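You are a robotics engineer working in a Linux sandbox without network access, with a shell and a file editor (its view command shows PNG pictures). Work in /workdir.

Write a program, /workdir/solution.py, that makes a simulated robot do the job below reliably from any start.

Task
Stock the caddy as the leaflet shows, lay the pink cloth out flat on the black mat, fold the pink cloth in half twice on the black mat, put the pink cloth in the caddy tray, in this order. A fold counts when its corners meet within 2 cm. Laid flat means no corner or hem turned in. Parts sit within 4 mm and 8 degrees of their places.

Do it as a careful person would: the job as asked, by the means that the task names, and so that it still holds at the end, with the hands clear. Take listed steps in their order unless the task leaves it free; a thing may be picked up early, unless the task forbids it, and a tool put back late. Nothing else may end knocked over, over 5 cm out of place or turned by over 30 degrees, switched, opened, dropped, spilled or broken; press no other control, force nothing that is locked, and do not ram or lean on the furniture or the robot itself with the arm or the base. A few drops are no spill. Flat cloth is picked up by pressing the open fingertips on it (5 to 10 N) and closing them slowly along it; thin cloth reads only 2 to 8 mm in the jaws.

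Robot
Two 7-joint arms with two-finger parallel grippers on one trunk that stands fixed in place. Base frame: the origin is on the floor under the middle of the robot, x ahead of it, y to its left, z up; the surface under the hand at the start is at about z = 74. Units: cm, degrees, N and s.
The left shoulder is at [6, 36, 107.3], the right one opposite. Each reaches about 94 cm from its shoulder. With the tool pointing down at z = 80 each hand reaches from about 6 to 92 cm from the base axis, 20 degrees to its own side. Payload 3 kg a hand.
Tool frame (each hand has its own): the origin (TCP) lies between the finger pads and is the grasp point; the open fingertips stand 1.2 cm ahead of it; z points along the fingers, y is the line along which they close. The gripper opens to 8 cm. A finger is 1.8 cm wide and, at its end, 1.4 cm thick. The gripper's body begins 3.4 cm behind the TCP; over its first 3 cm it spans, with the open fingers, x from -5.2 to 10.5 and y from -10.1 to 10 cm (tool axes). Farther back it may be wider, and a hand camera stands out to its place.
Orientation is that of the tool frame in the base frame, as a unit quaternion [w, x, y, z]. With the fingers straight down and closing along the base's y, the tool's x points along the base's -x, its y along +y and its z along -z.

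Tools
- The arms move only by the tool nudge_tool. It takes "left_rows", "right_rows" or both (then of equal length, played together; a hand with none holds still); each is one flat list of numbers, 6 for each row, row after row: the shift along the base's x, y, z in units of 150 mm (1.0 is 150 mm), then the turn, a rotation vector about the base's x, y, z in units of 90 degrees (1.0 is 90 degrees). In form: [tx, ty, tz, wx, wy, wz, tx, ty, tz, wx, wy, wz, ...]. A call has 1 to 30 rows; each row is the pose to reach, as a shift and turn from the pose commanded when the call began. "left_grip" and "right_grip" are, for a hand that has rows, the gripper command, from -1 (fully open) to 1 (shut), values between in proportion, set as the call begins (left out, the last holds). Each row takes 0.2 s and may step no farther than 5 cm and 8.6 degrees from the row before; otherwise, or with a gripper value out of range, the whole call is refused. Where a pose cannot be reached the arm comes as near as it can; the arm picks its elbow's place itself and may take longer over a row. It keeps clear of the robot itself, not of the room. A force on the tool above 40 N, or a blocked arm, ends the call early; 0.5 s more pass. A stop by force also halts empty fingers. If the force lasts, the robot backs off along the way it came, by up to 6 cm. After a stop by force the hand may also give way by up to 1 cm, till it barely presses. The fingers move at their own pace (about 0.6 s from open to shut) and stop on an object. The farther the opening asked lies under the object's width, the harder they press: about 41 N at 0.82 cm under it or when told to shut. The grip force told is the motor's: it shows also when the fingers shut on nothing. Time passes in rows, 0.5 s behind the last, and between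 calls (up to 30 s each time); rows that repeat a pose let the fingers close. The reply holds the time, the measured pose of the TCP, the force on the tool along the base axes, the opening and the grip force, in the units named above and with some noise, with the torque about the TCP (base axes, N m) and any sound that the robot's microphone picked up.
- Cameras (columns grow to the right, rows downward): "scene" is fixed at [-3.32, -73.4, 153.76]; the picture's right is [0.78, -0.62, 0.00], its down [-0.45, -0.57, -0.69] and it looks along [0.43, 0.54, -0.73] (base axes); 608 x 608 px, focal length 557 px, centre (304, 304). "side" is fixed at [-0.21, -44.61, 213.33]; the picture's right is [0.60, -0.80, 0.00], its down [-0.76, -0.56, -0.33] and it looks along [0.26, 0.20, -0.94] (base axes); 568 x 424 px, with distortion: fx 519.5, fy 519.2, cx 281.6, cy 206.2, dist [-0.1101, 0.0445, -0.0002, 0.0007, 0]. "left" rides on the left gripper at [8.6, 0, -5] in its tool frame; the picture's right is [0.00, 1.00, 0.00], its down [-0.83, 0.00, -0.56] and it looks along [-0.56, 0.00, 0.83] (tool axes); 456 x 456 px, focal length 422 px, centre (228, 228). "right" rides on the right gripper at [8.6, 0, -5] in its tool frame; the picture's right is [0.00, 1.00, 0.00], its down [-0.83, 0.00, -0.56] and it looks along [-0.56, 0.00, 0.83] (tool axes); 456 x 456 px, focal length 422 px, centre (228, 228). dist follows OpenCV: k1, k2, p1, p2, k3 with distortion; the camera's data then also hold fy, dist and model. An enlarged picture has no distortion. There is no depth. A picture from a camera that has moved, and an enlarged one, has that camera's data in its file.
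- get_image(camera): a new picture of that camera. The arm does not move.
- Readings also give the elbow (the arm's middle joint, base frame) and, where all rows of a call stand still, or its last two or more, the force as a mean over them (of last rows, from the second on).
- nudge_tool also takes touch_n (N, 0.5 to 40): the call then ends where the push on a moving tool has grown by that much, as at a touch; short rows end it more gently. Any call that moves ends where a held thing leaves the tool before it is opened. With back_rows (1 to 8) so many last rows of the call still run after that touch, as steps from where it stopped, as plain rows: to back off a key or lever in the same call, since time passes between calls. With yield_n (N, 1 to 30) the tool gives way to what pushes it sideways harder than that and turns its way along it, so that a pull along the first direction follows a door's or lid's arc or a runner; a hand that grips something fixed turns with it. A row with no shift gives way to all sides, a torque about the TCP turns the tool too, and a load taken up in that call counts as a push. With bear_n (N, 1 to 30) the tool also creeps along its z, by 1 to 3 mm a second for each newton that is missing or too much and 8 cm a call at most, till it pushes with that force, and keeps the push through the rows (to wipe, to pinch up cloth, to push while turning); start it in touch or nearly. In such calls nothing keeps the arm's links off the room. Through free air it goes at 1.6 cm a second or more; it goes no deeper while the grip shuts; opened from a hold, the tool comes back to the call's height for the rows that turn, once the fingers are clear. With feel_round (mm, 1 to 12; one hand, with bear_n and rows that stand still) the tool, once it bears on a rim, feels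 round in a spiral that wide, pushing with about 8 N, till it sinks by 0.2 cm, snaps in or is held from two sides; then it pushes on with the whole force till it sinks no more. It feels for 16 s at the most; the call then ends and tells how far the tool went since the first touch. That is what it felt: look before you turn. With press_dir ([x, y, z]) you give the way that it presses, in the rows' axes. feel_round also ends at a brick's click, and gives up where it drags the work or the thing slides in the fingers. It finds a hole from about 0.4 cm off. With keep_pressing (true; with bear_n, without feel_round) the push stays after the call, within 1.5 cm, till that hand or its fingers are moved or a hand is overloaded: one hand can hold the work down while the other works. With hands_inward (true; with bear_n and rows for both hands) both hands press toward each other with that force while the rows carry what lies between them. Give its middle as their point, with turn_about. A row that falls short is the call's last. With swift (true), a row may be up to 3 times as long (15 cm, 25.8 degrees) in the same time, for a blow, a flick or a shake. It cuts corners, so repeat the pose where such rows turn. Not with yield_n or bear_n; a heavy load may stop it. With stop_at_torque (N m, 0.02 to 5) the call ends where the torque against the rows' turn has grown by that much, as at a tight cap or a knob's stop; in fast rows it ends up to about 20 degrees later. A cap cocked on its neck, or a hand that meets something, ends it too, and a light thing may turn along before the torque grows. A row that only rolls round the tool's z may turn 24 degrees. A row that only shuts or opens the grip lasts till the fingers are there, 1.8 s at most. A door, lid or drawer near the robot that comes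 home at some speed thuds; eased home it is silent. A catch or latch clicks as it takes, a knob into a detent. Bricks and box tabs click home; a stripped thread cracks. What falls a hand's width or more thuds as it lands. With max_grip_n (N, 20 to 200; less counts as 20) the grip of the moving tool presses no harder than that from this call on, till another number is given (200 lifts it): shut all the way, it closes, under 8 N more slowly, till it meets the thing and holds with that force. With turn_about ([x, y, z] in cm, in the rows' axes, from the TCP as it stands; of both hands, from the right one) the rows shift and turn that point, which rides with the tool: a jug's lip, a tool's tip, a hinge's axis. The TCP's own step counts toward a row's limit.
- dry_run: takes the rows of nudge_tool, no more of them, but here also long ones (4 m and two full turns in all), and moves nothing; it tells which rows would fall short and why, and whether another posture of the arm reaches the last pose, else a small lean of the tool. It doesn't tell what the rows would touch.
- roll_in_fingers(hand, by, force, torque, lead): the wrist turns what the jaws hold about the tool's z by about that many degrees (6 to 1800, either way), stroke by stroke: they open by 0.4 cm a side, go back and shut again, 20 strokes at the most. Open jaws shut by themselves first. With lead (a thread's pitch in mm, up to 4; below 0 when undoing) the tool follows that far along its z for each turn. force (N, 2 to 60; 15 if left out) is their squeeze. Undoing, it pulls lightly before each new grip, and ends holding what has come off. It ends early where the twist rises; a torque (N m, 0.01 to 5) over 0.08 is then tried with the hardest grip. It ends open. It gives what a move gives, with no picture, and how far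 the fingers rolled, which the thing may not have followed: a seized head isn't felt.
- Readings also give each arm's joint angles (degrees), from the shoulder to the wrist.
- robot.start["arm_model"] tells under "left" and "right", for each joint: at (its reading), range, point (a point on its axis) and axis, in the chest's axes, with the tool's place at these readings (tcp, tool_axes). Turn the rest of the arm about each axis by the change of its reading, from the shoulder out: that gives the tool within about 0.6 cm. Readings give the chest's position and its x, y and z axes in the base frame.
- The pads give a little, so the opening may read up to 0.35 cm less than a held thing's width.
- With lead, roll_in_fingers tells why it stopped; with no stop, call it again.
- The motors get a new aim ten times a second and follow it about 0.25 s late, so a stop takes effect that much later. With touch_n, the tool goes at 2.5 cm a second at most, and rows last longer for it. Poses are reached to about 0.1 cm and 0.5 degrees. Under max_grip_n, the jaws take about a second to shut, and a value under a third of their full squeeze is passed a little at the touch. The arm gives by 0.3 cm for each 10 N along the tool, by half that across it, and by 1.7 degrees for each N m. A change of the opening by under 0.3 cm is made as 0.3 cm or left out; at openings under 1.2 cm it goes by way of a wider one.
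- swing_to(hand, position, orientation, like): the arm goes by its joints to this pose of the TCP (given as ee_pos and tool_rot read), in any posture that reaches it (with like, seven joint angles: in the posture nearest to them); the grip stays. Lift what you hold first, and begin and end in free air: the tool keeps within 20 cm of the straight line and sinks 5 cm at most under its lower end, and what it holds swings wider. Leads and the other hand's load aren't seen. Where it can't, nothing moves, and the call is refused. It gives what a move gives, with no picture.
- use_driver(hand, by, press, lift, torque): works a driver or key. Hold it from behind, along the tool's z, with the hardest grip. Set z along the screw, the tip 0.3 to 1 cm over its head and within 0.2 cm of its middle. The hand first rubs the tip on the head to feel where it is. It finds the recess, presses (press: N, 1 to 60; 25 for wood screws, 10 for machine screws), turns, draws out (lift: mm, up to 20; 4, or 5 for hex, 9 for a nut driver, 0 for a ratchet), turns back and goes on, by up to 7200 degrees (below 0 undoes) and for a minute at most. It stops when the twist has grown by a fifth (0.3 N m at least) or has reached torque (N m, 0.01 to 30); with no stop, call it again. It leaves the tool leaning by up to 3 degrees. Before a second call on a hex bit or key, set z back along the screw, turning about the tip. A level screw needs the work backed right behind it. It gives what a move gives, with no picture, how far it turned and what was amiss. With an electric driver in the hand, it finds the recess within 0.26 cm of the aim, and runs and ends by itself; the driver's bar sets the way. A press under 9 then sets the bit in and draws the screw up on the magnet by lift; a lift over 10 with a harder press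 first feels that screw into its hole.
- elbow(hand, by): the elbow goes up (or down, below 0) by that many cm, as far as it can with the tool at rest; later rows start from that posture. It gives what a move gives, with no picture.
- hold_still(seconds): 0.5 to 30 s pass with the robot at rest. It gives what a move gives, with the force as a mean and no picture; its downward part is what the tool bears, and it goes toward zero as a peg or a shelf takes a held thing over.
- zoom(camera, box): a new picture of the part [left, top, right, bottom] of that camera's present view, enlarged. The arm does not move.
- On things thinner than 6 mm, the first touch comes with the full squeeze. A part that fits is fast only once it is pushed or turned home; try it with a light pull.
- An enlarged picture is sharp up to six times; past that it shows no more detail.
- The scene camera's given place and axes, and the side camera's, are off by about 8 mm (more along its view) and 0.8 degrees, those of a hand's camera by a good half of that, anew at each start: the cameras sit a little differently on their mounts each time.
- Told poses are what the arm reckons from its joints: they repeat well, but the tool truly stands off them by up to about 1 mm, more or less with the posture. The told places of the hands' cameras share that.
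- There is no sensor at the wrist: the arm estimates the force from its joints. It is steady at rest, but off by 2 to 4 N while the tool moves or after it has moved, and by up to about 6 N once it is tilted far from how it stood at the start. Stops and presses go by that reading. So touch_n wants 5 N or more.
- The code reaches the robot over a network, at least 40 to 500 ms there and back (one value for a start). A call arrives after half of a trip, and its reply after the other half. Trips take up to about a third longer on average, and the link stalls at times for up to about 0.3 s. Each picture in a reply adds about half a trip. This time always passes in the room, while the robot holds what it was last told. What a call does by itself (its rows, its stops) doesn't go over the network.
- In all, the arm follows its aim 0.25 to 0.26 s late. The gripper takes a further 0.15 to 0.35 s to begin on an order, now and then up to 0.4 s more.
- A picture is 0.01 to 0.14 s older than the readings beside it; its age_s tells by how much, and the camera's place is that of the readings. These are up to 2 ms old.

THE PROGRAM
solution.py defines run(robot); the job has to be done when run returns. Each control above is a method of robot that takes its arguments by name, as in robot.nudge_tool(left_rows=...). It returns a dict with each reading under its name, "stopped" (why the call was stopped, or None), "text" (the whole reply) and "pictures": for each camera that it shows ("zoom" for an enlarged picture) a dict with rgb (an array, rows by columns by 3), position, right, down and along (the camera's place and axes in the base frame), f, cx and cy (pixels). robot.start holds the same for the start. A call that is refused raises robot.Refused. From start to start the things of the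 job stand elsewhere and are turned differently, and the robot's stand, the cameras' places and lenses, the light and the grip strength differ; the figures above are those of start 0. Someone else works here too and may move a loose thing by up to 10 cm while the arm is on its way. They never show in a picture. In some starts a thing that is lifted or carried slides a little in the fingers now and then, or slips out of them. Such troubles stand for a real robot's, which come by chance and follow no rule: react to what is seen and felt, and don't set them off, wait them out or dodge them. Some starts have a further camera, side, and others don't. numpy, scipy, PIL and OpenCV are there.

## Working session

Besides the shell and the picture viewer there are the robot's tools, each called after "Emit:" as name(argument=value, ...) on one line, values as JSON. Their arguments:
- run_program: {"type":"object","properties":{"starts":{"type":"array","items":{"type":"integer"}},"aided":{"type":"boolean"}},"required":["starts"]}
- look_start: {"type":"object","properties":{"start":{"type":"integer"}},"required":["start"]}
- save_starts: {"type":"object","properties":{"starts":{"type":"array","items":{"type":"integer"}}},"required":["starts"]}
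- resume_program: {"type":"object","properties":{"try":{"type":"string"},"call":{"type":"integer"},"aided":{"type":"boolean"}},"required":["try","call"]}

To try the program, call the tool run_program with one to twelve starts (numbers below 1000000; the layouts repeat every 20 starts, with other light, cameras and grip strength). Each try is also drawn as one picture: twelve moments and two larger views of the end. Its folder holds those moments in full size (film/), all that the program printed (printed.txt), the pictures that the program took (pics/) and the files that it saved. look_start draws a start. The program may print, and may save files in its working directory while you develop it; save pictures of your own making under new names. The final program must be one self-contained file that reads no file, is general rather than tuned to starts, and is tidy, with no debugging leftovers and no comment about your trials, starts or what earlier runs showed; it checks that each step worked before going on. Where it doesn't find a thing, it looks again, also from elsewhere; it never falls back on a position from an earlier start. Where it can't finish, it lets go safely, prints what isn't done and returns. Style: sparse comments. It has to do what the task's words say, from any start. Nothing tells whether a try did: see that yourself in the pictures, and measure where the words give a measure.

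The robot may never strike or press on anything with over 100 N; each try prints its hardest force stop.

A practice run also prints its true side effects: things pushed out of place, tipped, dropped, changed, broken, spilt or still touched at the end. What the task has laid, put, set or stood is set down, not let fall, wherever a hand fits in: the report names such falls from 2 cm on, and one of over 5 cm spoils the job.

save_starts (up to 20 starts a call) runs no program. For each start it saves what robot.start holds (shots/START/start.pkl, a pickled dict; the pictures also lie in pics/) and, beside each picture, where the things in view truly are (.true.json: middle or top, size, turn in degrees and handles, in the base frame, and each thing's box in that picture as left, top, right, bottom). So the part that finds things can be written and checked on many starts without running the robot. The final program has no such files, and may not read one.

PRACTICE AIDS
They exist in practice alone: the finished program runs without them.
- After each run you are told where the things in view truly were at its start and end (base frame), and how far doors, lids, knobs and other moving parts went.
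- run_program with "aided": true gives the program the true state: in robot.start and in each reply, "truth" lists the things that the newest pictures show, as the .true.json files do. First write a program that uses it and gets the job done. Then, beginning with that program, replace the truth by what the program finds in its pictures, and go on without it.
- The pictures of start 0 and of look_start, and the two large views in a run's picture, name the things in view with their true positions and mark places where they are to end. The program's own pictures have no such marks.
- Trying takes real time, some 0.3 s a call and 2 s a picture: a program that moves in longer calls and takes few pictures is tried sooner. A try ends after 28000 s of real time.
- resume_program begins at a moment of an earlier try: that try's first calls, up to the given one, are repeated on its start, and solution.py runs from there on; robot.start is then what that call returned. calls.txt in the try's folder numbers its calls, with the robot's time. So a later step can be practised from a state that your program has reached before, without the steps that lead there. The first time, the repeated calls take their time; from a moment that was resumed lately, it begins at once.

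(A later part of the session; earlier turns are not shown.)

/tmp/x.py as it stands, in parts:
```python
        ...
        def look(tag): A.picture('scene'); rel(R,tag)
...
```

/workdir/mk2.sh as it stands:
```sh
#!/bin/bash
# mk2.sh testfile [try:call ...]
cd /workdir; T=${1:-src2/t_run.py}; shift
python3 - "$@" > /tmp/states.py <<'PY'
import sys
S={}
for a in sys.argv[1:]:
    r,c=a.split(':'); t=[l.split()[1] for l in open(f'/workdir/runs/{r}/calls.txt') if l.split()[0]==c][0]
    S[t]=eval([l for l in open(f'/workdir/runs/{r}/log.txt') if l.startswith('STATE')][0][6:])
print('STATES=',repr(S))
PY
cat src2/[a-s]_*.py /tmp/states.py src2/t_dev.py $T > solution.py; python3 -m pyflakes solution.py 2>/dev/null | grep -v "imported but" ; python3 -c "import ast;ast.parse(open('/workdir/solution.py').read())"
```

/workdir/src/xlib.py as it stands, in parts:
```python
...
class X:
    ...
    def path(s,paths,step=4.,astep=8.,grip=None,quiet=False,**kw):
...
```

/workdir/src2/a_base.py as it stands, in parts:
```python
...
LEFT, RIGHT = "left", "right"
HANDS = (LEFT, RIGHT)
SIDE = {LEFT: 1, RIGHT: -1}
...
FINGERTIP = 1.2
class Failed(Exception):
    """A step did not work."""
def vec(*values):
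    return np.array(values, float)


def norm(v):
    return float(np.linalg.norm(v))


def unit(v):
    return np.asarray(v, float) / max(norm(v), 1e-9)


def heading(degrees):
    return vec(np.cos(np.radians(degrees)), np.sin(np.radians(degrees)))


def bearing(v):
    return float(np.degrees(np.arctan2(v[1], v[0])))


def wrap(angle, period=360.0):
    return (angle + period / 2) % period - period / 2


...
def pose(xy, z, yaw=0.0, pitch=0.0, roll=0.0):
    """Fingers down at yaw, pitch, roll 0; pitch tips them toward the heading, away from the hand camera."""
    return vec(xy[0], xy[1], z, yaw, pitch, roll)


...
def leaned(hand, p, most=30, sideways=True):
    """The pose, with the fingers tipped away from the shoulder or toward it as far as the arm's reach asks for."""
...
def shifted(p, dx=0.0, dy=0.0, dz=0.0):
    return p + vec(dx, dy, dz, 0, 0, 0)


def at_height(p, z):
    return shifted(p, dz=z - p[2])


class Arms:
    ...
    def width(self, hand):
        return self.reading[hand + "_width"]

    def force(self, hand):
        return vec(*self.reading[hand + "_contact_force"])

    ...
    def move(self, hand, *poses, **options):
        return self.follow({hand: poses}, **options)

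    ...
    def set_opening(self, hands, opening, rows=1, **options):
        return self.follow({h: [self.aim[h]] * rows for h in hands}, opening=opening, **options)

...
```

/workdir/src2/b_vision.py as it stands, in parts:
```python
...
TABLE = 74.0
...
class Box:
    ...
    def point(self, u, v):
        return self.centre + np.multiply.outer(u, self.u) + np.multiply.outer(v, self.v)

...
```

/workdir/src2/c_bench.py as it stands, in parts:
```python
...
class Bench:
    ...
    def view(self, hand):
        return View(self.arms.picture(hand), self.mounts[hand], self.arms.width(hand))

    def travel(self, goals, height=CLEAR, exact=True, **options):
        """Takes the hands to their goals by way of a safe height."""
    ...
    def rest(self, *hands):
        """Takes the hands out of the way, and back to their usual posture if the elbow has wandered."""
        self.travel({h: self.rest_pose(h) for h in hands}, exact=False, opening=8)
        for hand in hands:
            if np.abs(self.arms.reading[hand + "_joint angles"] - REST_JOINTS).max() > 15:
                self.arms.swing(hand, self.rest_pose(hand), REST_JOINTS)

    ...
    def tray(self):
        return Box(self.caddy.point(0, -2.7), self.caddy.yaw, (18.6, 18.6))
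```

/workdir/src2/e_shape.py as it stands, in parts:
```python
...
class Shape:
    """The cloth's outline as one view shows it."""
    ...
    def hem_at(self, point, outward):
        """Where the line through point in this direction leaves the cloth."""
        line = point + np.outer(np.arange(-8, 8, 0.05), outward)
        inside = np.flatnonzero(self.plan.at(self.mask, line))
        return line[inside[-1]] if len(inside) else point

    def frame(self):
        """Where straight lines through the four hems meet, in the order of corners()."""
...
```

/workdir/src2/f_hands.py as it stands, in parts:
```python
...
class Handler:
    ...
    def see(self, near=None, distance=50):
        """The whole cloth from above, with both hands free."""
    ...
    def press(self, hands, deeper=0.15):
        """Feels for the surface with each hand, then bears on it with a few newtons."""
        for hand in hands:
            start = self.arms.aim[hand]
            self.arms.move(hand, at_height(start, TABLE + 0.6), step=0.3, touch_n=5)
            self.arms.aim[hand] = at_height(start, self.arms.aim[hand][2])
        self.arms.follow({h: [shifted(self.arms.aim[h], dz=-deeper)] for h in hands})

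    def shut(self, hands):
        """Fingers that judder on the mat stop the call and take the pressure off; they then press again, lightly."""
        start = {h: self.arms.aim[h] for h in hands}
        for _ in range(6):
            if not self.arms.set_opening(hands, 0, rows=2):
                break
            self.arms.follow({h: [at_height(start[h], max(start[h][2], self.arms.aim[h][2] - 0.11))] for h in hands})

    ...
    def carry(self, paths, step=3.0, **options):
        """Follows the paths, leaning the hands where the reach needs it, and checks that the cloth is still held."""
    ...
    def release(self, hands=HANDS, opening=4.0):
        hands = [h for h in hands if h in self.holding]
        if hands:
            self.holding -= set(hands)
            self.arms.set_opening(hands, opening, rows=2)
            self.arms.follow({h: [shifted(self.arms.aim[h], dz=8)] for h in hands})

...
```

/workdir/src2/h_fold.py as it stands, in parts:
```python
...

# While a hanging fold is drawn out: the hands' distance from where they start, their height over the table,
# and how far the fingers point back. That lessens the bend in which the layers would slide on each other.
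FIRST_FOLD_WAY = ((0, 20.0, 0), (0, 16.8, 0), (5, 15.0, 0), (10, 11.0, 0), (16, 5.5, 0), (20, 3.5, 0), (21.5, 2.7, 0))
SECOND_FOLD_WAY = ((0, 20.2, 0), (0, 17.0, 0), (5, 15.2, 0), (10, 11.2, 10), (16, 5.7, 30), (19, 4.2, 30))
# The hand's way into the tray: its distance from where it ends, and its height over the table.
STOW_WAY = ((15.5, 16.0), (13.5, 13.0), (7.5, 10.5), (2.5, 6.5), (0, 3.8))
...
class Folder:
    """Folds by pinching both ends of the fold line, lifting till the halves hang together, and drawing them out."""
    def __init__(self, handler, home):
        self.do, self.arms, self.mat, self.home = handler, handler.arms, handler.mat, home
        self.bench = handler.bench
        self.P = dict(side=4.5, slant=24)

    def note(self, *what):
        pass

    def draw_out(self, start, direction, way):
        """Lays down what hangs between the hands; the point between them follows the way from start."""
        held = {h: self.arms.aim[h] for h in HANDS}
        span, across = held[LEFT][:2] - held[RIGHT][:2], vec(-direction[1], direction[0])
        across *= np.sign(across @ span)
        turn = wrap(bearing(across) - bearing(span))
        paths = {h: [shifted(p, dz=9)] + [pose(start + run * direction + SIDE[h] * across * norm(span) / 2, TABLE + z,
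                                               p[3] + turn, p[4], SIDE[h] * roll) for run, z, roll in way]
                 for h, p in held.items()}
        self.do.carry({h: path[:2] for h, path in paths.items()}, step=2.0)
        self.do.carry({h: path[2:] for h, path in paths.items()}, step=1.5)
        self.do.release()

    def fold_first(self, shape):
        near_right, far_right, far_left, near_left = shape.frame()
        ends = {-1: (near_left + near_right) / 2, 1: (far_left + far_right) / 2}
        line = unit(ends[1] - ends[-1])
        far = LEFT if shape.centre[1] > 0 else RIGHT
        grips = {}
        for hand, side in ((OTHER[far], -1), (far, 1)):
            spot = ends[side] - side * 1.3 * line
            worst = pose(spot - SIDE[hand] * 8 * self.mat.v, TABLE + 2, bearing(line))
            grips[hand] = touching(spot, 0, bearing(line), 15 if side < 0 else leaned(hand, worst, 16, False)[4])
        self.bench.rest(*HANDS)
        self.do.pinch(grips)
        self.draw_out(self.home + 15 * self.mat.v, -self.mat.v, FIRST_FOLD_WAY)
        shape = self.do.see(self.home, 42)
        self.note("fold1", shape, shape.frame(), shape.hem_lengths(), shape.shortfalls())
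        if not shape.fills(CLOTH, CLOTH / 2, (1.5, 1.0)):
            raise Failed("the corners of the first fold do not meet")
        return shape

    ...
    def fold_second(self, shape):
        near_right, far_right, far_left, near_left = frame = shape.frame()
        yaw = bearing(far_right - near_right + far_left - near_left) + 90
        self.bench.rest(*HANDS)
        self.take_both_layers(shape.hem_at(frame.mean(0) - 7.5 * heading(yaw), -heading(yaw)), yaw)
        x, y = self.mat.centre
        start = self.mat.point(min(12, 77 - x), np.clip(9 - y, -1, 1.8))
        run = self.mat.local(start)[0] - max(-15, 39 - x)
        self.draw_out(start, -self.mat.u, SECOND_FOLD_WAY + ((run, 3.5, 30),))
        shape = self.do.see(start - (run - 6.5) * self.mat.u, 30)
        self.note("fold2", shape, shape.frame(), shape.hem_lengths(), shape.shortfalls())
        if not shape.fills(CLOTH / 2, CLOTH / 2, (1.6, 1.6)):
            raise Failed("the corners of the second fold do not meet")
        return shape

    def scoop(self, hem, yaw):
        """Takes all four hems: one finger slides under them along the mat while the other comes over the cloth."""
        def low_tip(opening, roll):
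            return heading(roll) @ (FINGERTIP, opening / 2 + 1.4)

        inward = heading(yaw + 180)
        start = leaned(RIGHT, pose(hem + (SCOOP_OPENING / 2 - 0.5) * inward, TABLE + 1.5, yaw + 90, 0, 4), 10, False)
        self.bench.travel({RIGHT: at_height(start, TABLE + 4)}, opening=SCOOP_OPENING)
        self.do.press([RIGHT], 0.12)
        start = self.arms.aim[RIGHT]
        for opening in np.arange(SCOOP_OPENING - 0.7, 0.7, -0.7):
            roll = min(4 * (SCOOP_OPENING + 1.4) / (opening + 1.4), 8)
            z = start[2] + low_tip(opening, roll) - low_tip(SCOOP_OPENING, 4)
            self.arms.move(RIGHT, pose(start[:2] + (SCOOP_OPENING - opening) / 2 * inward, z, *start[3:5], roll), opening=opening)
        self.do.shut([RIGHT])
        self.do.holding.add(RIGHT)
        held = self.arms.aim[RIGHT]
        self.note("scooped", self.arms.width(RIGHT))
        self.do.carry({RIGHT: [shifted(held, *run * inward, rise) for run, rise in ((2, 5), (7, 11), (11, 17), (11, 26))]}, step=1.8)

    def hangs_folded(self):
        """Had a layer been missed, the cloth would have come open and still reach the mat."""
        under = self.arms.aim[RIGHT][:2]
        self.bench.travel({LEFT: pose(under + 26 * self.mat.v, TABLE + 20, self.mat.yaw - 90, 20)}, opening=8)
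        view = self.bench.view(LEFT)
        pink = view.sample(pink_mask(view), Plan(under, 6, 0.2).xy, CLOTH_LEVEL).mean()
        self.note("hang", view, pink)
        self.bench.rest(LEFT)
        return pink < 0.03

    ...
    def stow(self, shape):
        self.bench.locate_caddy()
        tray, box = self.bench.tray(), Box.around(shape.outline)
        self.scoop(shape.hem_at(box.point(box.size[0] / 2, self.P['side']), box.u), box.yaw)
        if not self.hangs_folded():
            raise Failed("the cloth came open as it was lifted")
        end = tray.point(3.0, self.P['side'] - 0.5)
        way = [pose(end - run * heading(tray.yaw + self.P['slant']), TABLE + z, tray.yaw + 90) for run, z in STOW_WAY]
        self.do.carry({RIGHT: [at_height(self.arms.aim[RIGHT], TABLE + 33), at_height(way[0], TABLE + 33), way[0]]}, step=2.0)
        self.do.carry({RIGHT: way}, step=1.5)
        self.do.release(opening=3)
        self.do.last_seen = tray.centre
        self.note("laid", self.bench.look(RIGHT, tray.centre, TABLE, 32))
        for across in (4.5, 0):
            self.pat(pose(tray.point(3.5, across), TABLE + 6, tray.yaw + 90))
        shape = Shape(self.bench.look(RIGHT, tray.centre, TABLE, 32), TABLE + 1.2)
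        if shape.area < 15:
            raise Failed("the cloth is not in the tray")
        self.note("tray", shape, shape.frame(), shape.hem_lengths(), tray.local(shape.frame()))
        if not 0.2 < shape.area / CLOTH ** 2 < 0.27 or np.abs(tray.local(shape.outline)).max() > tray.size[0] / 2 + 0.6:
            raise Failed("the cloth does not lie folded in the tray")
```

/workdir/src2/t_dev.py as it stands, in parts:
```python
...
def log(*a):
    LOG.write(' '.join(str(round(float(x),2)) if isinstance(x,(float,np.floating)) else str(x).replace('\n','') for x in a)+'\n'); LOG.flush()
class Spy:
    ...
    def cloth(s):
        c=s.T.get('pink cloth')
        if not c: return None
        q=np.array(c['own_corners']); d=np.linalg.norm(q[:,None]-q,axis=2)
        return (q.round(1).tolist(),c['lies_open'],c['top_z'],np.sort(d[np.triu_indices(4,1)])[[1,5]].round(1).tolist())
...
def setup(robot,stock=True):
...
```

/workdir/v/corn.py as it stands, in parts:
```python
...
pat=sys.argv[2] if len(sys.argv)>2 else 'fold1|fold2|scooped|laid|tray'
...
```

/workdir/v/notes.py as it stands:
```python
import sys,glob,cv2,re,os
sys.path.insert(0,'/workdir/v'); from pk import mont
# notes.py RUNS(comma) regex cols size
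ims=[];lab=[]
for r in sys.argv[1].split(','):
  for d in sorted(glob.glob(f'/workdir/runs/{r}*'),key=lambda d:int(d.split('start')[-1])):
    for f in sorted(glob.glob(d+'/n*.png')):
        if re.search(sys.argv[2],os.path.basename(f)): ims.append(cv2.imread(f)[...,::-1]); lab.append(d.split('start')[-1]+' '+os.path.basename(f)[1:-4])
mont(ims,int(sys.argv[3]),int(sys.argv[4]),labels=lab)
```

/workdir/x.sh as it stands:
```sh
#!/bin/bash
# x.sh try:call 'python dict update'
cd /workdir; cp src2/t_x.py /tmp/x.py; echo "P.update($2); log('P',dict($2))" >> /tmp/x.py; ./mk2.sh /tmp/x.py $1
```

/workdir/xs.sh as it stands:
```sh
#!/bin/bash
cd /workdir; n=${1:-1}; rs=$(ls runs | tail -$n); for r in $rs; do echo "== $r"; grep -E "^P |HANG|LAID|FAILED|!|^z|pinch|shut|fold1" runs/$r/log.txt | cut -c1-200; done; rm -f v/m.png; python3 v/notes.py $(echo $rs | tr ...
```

```bash
cd /workdir
python3 - <<'E'
p='/workdir/src2/h_fold.py'; s=open(p).read()
a=s.index('# While a hanging fold'); b=s.index("# The hand's way into the tray")
s=s[:a]+'''# While a hanging fold is drawn out: the hands' distance from where they start, and their height over the table.
FOLD_WAY = ((0, 20.0), (0, 16.8), (5, 15.0), (10, 11.0), (16, 5.5), (19, 3.8))
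FOLD_END = 2.7
'''+s[b:]
a=s.index('    def draw_out('); b=s.index('        self.do.carry({h: path[:2]')
s=s[:a]+'''    def draw_out(self, start, end, thickness=0.0):
        """Lays down what hangs between the hands, the point between them going from start to end."""
        held = {h: self.arms.aim[h] for h in HANDS}
        direction, span = unit(end - start), held[LEFT][:2] - held[RIGHT][:2]
        across = vec(-direction[1], direction[0])
        across *= np.sign(across @ span)
        turn = wrap(bearing(across) - bearing(span))
        way = [(start + run * direction, z) for run, z in FOLD_WAY] + [(end, FOLD_END)]
        paths = {h: [shifted(p, dz=9)] + [pose(xy + SIDE[h] * across * norm(span) / 2, TABLE + z + thickness, p[3] + turn, p[4])
                                          for xy, z in way] for h, p in held.items()}
'''+s[b:]
s=s.replace("self.draw_out(self.home + 15 * self.mat.v, -self.mat.v, FIRST_FOLD_WAY)","self.draw_out(self.home + 15 * self.mat.v, self.home - 6.5 * self.mat.v)")
a=s.index('        start = self.mat.point(min(12, 77 - x)'); b=s.index('        self.note("fold2"')
s=s[:a]+'''        side = np.clip(9 - y, -1, 1.8)
        end = self.mat.point(max(-15, 41 - x), side)
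        self.draw_out(self.mat.point(min(12, 77 - x), side), end, 0.2)
        shape = self.do.see(end + 6.5 * self.mat.u, 30)
'''+s[b:]
a=s.index('    def scoop('); b=s.index('    def hangs_folded')
s=s[:a]+'''    def scoop(self, hem, yaw):
        """Takes all four hems: one finger pushes them along the mat against the other, which stands on the cloth."""
        def low_tip(opening, roll):
            return heading(roll) @ (FINGERTIP, opening / 2 + 1.4)

        inward, wide = heading(yaw - 90), self.P['o']
        start = leaned(RIGHT, pose(hem + (wide / 2 - 0.5) * inward, TABLE + 1.5, yaw, 0, -4), 10, False)
        self.bench.travel({RIGHT: at_height(start, TABLE + 4)}, opening=wide)
        self.do.press([RIGHT], 0.12)
        start = self.arms.aim[RIGHT]
        for opening in np.arange(wide - 0.7, 0.7, -0.7):
            roll = min(4 * (wide + 1.4) / (opening + 1.4), 8)
            z = start[2] + low_tip(opening, roll) - low_tip(wide, 4)
            self.arms.move(RIGHT, pose(start[:2] + (wide - opening) / 2 * inward, z, *start[3:5], -roll), opening=opening)
        self.do.shut([RIGHT])
        self.do.holding.add(RIGHT)
        held = self.arms.aim[RIGHT]
        self.note("scooped", self.arms.width(RIGHT))
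        self.do.carry({RIGHT: [shifted(held, *run * inward, rise) for run, rise in ((2, 5), (7, 11), (11, 17), (11, 26))]}, step=1.8)

'''+s[b:]
a=s.index('        self.scoop(shape.hem_at('); b=s.index('        shape = Shape(self.bench.look(RIGHT, tray.centre, TABLE, 32), TABLE + 1.2)')
s=s[:a]+'''        self.scoop(shape.hem_at(box.point(self.P['side'], box.size[1] / 2), box.v), box.yaw)
        if not self.hangs_folded():
            raise Failed("the cloth came open as it was lifted")
        end = tray.point(-self.P['end'], self.P['side'] - 0.5)
        way = [pose(end + run * heading(tray.yaw - self.P['slant']), TABLE + z, tray.yaw + 90) for run, z in STOW_WAY]
        self.do.carry({RIGHT: [at_height(self.arms.aim[RIGHT], TABLE + 33), at_height(way[0], TABLE + 33), way[0]]}, step=2.0)
        self.do.carry({RIGHT: way}, step=1.5)
        self.do.release(opening=3)
        self.do.last_seen = tray.centre
        self.note("laid", self.bench.look(RIGHT, tray.centre, TABLE, 32))
        for spot in self.P['pats']:
            self.pat(pose(tray.point(*spot), TABLE + 6, tray.yaw + 90))
'''+s[b:]
s=s.replace("dict(side=4.5, slant=24)","dict(side=4.5, slant=24, o=6.5, end=3.0, pats=((-3.5, 4.5), (-3.5, 0)))")
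open(p,'w').write(s)
E
cat > src2/t_x.py <<'E'
def rel(R,tag):
    q=np.array(R.T['pink cloth']['own_corners']); log(tag,(q-np.median(q,0)).T,R.cloth()[1:])
def run(robot):
    try:
        R,B,H=setup(robot,False); A=B.arms; F=Folder(H,None); F.P.update(P)
        sh=H.see(B.mat.point(-4,2),30); rel(R,'LAID0')
        F.note=lambda t,*w: (rel(R,'z '+t),R.note(t,*w))
        F.stow(sh)
    except Failed as e: print('FAILED',e); log('FAILED',e); rel(R,'LAID')
P={}
E
./x.sh 091_start2:126 "dict()"
```

```text
(no output)
```

Emit:
resume_program(try="091_start2", call=126, aided=true)

```text
start 2: the program ran to its end; ended at 339 s after 40 calls; force stops 0; side effects: none; picture: runs/098_start2/film.png
truly, at the start (base frame, cm): spray bottle middle [43.7, -34.7, 79.7], turned -29.0 degrees; glue stick middle [48.9, -42.6, 78.6], turned -119.0 degrees; oil dropper middle [48.1, -23.4, 78.4], turned -109.0 degrees; tube of nozzle needles middle [48.7, -19.3, 78.3], turned -123.0 degrees; pink cloth middle [69.0, 41.4, 76.0], its own corners [[58.5, 37.6, 74.1], [68.9, 40.3, 74.1], [74.7, 50.8, 74.1], [71.0, 33.1, 74.3]], 20% lying open; black mat top [63.2, 7.0, 74.3], turned -90.0 degrees; caddy tray top [64.7, -29.5, 74.7], turned -90.0 degrees; cleaning caddy middle [64.7, -26.8, 75.6], turned -90.0 degrees
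truly, at the end (base frame, cm): spray bottle middle [43.7, -34.7, 79.7], turned -29.0 degrees; glue stick middle [48.9, -42.6, 78.6], turned -119.0 degrees; oil dropper middle [48.1, -23.4, 78.4], turned -109.0 degrees; tube of nozzle needles middle [48.7, -19.3, 78.3], turned -123.0 degrees; pink cloth middle [65.5, -28.9, 75.2], its own corners [[57.4, -23.1, 74.8], [57.7, -24.5, 74.8], [57.5, -23.5, 75.2], [57.3, -23.3, 75.0]], 26% lying open; black mat top [63.2, 7.0, 74.3], turned -90.0 degrees; caddy tray top [64.7, -29.5, 74.7], turned -90.0 degrees; cleaning caddy middle [64.7, -26.8, 75.6], turned -90.0 degrees; leaflet middle [95.7, -8.2, 87.3], turned -104.0 degrees; test cube middle [102.1, -41.7, 75.5], turned -81.0 degrees
```

```bash
cd /workdir && ./xs.sh 1 'hang|laid|tray' 3 450
```

```text
== 098_start2
P {}
LAID0 [[ 0.1 -1.1 -0.   0.2] [-0.1  0.   0.  -0.4] [-0.  -0.4  0.1  0.1]] (0.25, 76.1, [0.3, 1.4])
z scooped [[-0.1 -1.3  0.1  0.1] [-0.2 -0.2  0.4  0.2] [-0.2 -0.7  0.5  0.2]] (0.22, 77.4, [0.7, 1.9])
z hang [[-0.1 -1.3  0.1  0.1] [-0.2 -0.3  0.5  0.2] [-0.2 -0.6  0.5  0.2]] (0.12, 103.1, [0.7, 2.0])
z laid [[-0.   0.6  0.  -0. ] [ 0.1 -1.2 -0.1  0.1] [-0.1 -0.6  0.5  0.2]] (0.25, 77.1, [0.4, 1.7])
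z tray [[-0.1  0.2  0.  -0.2] [ 0.3 -1.1 -0.1  0.1] [-0.1 -0.1  0.3  0.1]] (0.26, 76.9, [0.3, 1.4])
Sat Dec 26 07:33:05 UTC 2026
```

View /workdir/v/m.png

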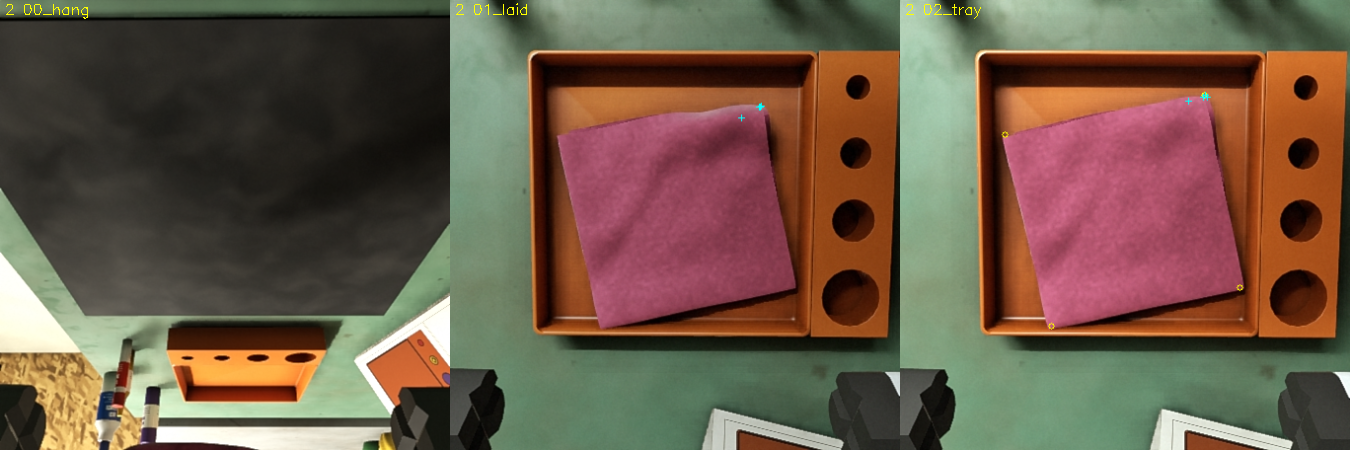

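```bash
cd /workdir && cp src2/t_x.py src2/t_x_stow.py && cat > src2/t_x.py <<'E'
def rel(R,tag):
    log(tag,R.cloth())
def run(robot):
    try:
        R,B,H=setup(robot,False); A=B.arms; u,v=B.mat.u,B.mat.v
        sh=H.see(B.mat.point(0,2),42); rel(R,'LAID0'); R.note('level',sh)
        q=np.array(R.T['pink cloth']['own_corners']); k=q[:,2].argmax(); fr=sh.frame(); c=fr[np.linalg.norm(fr-q[k,:2],axis=1).argmin()]
        out=unit(np.sign((c-sh.centre)@u)*u+np.sign((c-sh.centre)@v)*v)
        def side(tag):
            B.travel({LEFT:pose(c+9*v,TABLE+8,-90,10)},opening=8); R.note('side',B.view(LEFT)); rel(R,'LAID '+tag)
        B.rest(RIGHT); side('before')
        for wait in P['waits']:
            end=pose(c-P['stop']*out,TABLE+3.5,bearing(out)-90*np.sign(bearing(out)) if abs(bearing(out))>90 else bearing(out)); start=shifted(end,*-6*out)
            B.travel({LEFT:start},opening=0); H.press([LEFT],-0.5); z=A.aim[LEFT][2]-0.4
            A.move(LEFT,at_height(start,z),at_height(end,z),step=0.6); A.move(LEFT,at_height(end,z+0.3)); H.press([LEFT],P['deep']); A.wait(wait); log('z force',A.force(LEFT)); A.move(LEFT,shifted(A.aim[LEFT],dz=4))
            side(wait)
    except Failed as e: print('FAILED',e); log('FAILED',e); rel(R,'LAID')
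P=dict(waits=(1,25),stop=1.2,deep=0.15)
E
./x.sh 050_start9:121 "dict()"
```

```text
(no output)
```

Emit:
resume_program(try="050_start9", call=121, aided=true)

```text
start 9: the program crashed; ended at 343 s after 18 calls; force stops 0; side effects: none; picture: runs/099_start9/film.png
truly, at the start (base frame, cm): spray bottle middle [45.2, -51.1, 79.7], turned 44.0 degrees; glue stick middle [40.4, -20.5, 78.6], turned -13.0 degrees; oil dropper middle [38.7, -30.4, 78.4], turned -101.0 degrees; tube of nozzle needles middle [36.0, -20.5, 78.3], turned -120.0 degrees; pink cloth middle [58.5, 40.2, 76.4], its own corners [[49.0, 34.3, 74.1], [60.3, 38.2, 74.1], [64.1, 51.3, 74.1], [58.3, 34.5, 74.8]], 19% lying open; black mat top [53.2, 7.0, 74.3], turned -90.0 degrees; caddy tray top [54.7, -29.5, 74.7], turned -90.0 degrees; cleaning caddy middle [54.7, -26.8, 75.6], turned -90.0 degrees
truly, at the end (base frame, cm): spray bottle middle [45.2, -51.1, 79.7], turned 44.0 degrees; glue stick middle [40.4, -20.5, 78.6], turned -13.0 degrees; oil dropper middle [38.7, -30.4, 78.4], turned -101.0 degrees; tube of nozzle needles middle [36.0, -20.5, 78.3], turned -120.0 degrees; pink cloth middle [54.5, 9.7, 74.7], its own corners [[38.9, 15.1, 74.4], [40.6, 17.5, 74.4], [70.3, 17.2, 74.4], [68.4, 15.4, 74.4]], 54% lying open; black mat top [53.2, 7.0, 74.3], turned -90.0 degrees; caddy tray top [54.7, -29.5, 74.7], turned -90.0 degrees; leaflet middle [87.5, 6.8, 87.3], turned -101.0 degrees; cleaning caddy middle [54.7, -26.8, 75.6], turned -90.0 degrees
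Traceback (most recent call last):
  File "solution.py", line 1439, in run
    side(wait)
    ~~~~^^^^^^
  File "solution.py", line 1433, in side
    B.travel({LEFT:pose(c+9*v,TABLE+8,-90,10)},opening=8); R.note('side',B.view(LEFT)); rel(R,'LAID '+tag)
                                                                                              ~~~~~~~^~~~
TypeError: can only concatenate str (not "int") to str
```

```bash
cd /workdir && ./xs.sh 1 'level|side' 4 450
```

```text
== 099_start9
P {}
LAID0 ([[38.9, 15.2, 74.4], [39.0, 15.5, 74.5], [68.3, 15.5, 75.4], [67.7, 15.3, 74.4]], 0.52, 75.5, [1.2, 29.4])
LAID before ([[38.9, 15.2, 74.4], [39.0, 15.5, 74.5], [68.3, 15.5, 75.4], [67.7, 15.3, 74.4]], 0.52, 75.5, [1.2, 29.4])
z force [-2.   3.5  4.7]
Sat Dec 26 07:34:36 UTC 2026
```

View /workdir/v/m.png

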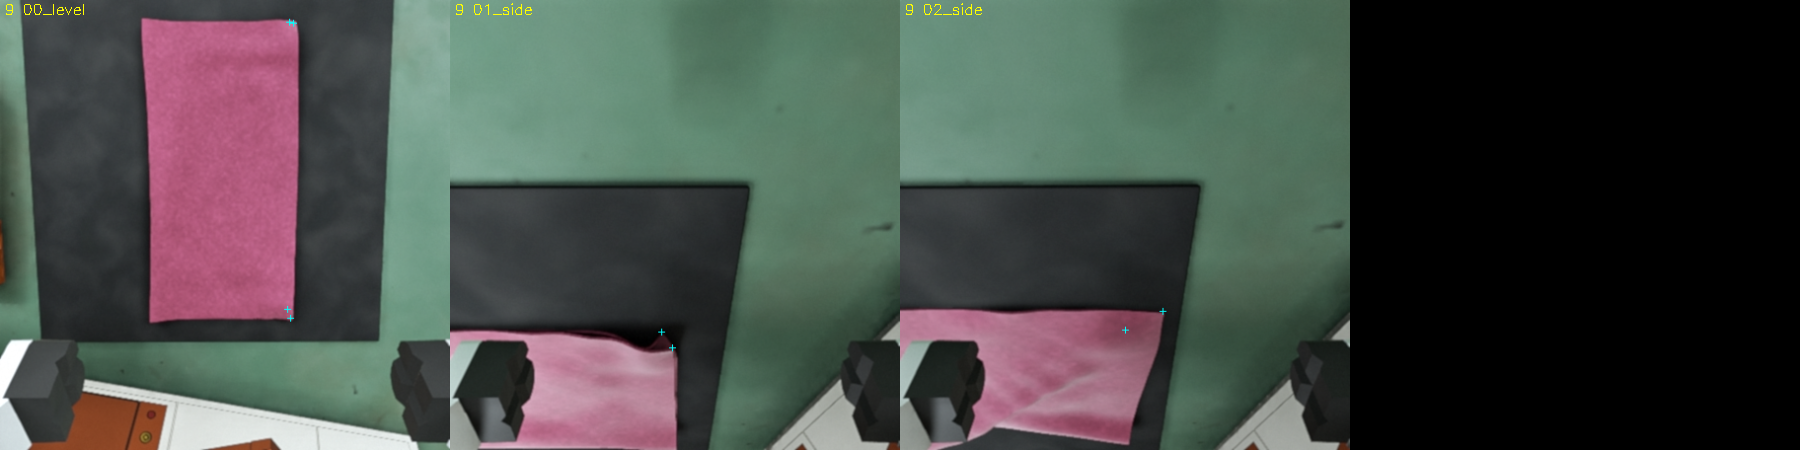

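```bash
cd /workdir && grep -E "drawn|away|toward|triangle|kite" runs/097_start107/log.txt | cut -c1-60; grep -B1 -A3 -E "^20[0-3] " runs/097_start107/calls.txt | cut -c1-80 | head -12; sed -i "s/rel(R,'LAID '+tag)/rel(R,f'LAID {tag}')/; s/pose(c+9\*v,TABLE+8,-90,10)/pose(c-2*v+1*u,TABLE+6,-90,10)/" src2/t_x.py
```

```text
[144] 245 kite area 0.352 [48.4 -7.2] 37.36 | ([[48.4, -7.3,
[157] 276 triangle area 0.276 [43.2 12.1] | ([[60.0, -10.2, 
[172] 310 toward area 0.866 [[31.5 -6.5] [60.1 -6.1] [62.6 2
[193] 360 away area 0.872 [[37.8 -8.1] [64.8 -9.1] [65.4 20.
[201] 380 drawn area 0.963 [[-16.7 -12.8] [ 12.5 -12. ] [ 12
   ! 502.0 stopped in row 1 (right hand): the held thing lef
199 375.1 s nudge_tool
200 379.5 s nudge_tool
201 379.8 s get_image
202 384.6 s nudge_tool
203 386.6 s swing_to
204 390.9 s nudge_tool
205 392.8 s nudge_tool
206 395.0 s nudge_tool
```

```bash
cd /workdir && cat > src2/t_x.py <<'E'
def rel(R,tag):
    log(tag,R.cloth())
def run(robot):
    try:
        R,B,H=setup(robot,False); A=B.arms; u,v=B.mat.u,B.mat.v
        sh=H.see(B.mat.point(-1.8,1.8),44); rel(R,'LAID0'); R.note('level',sh)
        q=np.array(R.T['pink cloth']['own_corners']); k=q[:,2].argmax(); fr=sh.frame(); c=fr[np.linalg.norm(fr-q[k,:2],axis=1).argmin()]
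        out=unit(np.sign((c-sh.centre)@u)*u+np.sign((c-sh.centre)@v)*v)
        def side(tag):
            B.travel({LEFT:pose(c+1*u+0*v,TABLE+7,-90,15)},opening=8); R.note('side',B.view(LEFT)); rel(R,f'LAID {tag}')
        B.rest(RIGHT); side('before')
        for what,*a in P['do']:
            yaw=wrap(bearing(out),180)
            if what=='iron':
                end=pose(c-a[1]*out,TABLE+3.5,yaw); start=shifted(end,*-6*out)
                B.travel({LEFT:start},opening=0); H.press([LEFT],-0.5); z=A.aim[LEFT][2]-0.35
                A.move(LEFT,at_height(start,z),at_height(end,z),step=0.6); A.move(LEFT,at_height(end,z+0.3)); H.press([LEFT],0.15); A.wait(a[0]); log('z force',A.force(LEFT)); A.move(LEFT,shifted(A.aim[LEFT],dz=4))
            if what=='ridge':
                d=heading(a[2]) if len(a)>2 else out; o=a[1]
                end=pose(c-a[0]*out,TABLE+3.5,wrap(bearing(d)+90+45,180)-45); start=shifted(end,*-6*d)
                B.travel({LEFT:start},opening=o); H.press([LEFT],-0.5); z=A.aim[LEFT][2]-0.35
                A.move(LEFT,at_height(start,z),at_height(end,z),step=0.6); A.move(LEFT,at_height(end,z+0.3)); H.press([LEFT],0.15); H.shut([LEFT]); log('z w',A.width(LEFT)); R.note('side',B.view(LEFT)); rel(R,'z shut')
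                A.set_opening([LEFT],o,rows=2); A.move(LEFT,shifted(A.aim[LEFT],dz=4))
            side(what+str(a))
    except Failed as e: print('FAILED',e); log('FAILED',e); rel(R,'LAID')
P=dict(do=(('iron',1,1.2),('iron',25,1.2)))
E
./x.sh 097_start107:200 "dict()"
```

```text
(no output)
```

Emit:
resume_program(try="097_start107", call=200, aided=true)

```text
start 107: the program ran to its end; ended at 434 s after 27 calls; force stops 2, the hardest at 40 N; side effects: none; picture: runs/100_start107/film.png
truly, at the start (base frame, cm): spray bottle middle [34.4, -26.8, 79.7], turned -9.0 degrees; glue stick middle [31.8, -38.9, 78.6], turned 83.0 degrees; oil dropper middle [36.5, -38.6, 78.4], turned -107.0 degrees; tube of nozzle needles middle [32.3, -21.9, 78.3], turned -80.0 degrees; pink cloth middle [48.8, 38.3, 75.7], its own corners [[38.3, 36.5, 74.1], [47.2, 38.8, 74.1], [59.4, 48.2, 74.6], [45.0, 32.3, 74.2]], 21% lying open; black mat top [48.2, 2.0, 74.3], turned -90.0 degrees; caddy tray top [49.7, -34.5, 74.7], turned -90.0 degrees; cleaning caddy middle [49.7, -31.8, 75.6], turned -90.0 degrees; leaflet middle [81.4, -14.5, 87.3], turned -95.0 degrees
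truly, at the end (base frame, cm): spray bottle middle [56.6, -22.1, 80.4], turned 6.0 degrees; glue stick middle [51.3, -22.0, 79.3], turned 83.0 degrees; oil dropper middle [46.7, -22.0, 79.1], turned -107.0 degrees; tube of nozzle needles middle [42.3, -22.0, 79.0], turned -80.0 degrees; pink cloth middle [46.1, 4.3, 74.5], its own corners [[31.3, -10.6, 74.9], [60.7, -9.4, 74.7], [60.8, 19.1, 74.9], [31.7, 18.2, 76.0]], 99% lying open; black mat top [48.2, 2.0, 74.3], turned -90.0 degrees; caddy tray top [49.7, -34.5, 74.7], turned -90.0 degrees; cleaning caddy middle [49.7, -31.8, 75.6], turned -90.0 degrees
```

```bash
cd /workdir && ./xs.sh 1 'level|side' 4 450
```

```text
== 100_start107
P {}
LAID0 ([[31.3, -10.6, 74.9], [60.7, -9.4, 74.7], [60.8, 19.1, 74.9], [32.2, 17.5, 76.3]], 0.98, 76.3, [28.5, 41.9])
LAID before ([[31.3, -10.6, 74.9], [60.7, -9.4, 74.7], [60.8, 19.1, 74.9], [32.2, 17.5, 76.3]], 0.98, 76.3, [28.5, 41.9])
   ! 404.8 stopped (left hand): the force on the tool passed its limit at 40 N (the re ['_run_module_as_main', '_run_code', '<module>'] [([32.02, 17.75, 75.68], 0.0)]
z force [0.8 0.3 5. ]
LAID iron[1, 1.2] ([[31.3, -10.6, 74.9], [60.7, -9.4, 74.7], [60.8, 19.1, 74.9], [31.7, 18.1, 76.0]], 0.99, 76.0, [28.7, 41.9])
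   ! 428.0 stopped (left hand): the force on the tool passed its limit at 40 N (the re ['_run_module_as_main', '_run_code', '<module>'] [([32.0, 17.83, 75.75], 0.0)]
z force [0.2 0.3 1.4]
LAID iron[25, 1.2] ([[31.3, -10.6, 74.9], [60.7, -9.4, 74.7], [60.8, 19.1, 74.9], [31.7, 18.2, 76.0]], 0.99, 76.0, [28.8, 41.9])
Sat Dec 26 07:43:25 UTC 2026
```

View /workdir/v/m.png

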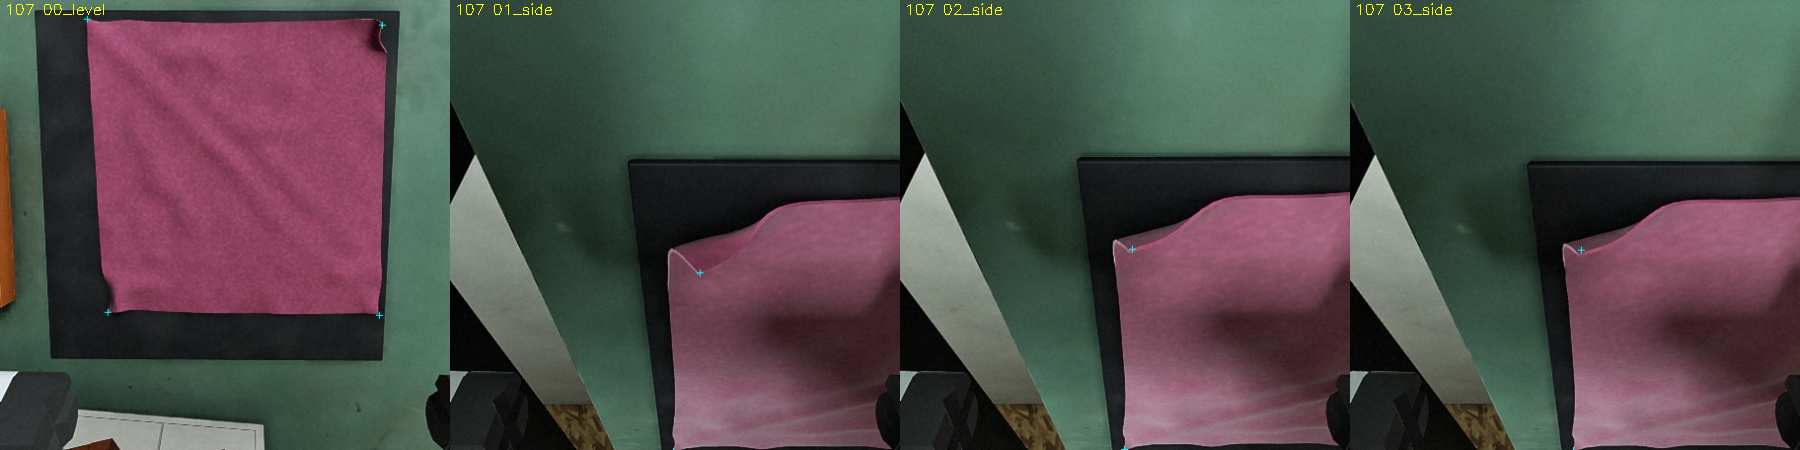

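```bash
cd /workdir && ./x.sh 097_start107:200 "dict(do=(('ridge',2.6,3.0,115),('iron',0.5,1.2)))"
```

```text
(no output)
```

Emit:
resume_program(try="097_start107", call=200, aided=true)

```text
start 107: the program ran to its end; ended at 440 s after 29 calls; force stops 0; side effects: none; picture: runs/101_start107/film.png
truly, at the start (base frame, cm): spray bottle middle [34.4, -26.8, 79.7], turned -9.0 degrees; glue stick middle [31.8, -38.9, 78.6], turned 83.0 degrees; oil dropper middle [36.5, -38.6, 78.4], turned -107.0 degrees; tube of nozzle needles middle [32.3, -21.9, 78.3], turned -80.0 degrees; pink cloth middle [48.8, 38.3, 75.7], its own corners [[38.3, 36.5, 74.1], [47.2, 38.8, 74.1], [59.4, 48.2, 74.6], [45.0, 32.3, 74.2]], 21% lying open; black mat top [48.2, 2.0, 74.3], turned -90.0 degrees; caddy tray top [49.7, -34.5, 74.7], turned -90.0 degrees; cleaning caddy middle [49.7, -31.8, 75.6], turned -90.0 degrees; leaflet middle [81.4, -14.5, 87.3], turned -95.0 degrees
truly, at the end (base frame, cm): spray bottle middle [56.6, -22.1, 80.4], turned 6.0 degrees; glue stick middle [51.3, -22.0, 79.3], turned 83.0 degrees; oil dropper middle [46.7, -22.0, 79.1], turned -107.0 degrees; tube of nozzle needles middle [42.3, -22.0, 79.0], turned -80.0 degrees; pink cloth middle [45.9, 4.4, 74.4], its own corners [[31.3, -10.5, 75.0], [60.7, -9.4, 74.7], [60.4, 19.2, 74.9], [31.4, 18.3, 75.7]], 98% lying open; black mat top [48.2, 2.0, 74.3], turned -90.0 degrees; caddy tray top [49.7, -34.5, 74.7], turned -90.0 degrees; cleaning caddy middle [49.7, -31.8, 75.6], turned -90.0 degrees
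```

```bash
cd /workdir && ./xs.sh 1 'side' 4 450
```

```text
== 101_start107
P {'do': (('ridge', 2.6, 3.0, 115), ('iron', 0.5, 1.2))}
LAID0 ([[31.3, -10.6, 74.9], [60.7, -9.4, 74.7], [60.8, 19.1, 74.9], [32.2, 17.5, 76.3]], 0.98, 76.3, [28.5, 41.9])
LAID before ([[31.3, -10.6, 74.9], [60.7, -9.4, 74.7], [60.8, 19.1, 74.9], [32.2, 17.5, 76.3]], 0.98, 76.3, [28.5, 41.9])
z w 0.2
z shut ([[31.3, -10.5, 75.0], [60.7, -9.4, 74.7], [60.3, 19.2, 74.9], [31.8, 17.7, 74.4]], 0.98, 75.5, [28.5, 41.5])
LAID ridge[2.6, 3.0, 115] ([[31.3, -10.5, 75.0], [60.7, -9.4, 74.7], [60.4, 19.2, 74.9], [31.5, 18.1, 75.5]], 0.98, 75.5, [28.6, 41.6])
z force [-1.7  1.3  9.8]
LAID iron[0.5, 1.2] ([[31.3, -10.5, 75.0], [60.7, -9.4, 74.7], [60.4, 19.2, 74.9], [31.4, 18.3, 75.7]], 0.98, 75.7, [28.8, 41.6])
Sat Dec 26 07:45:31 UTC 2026
```

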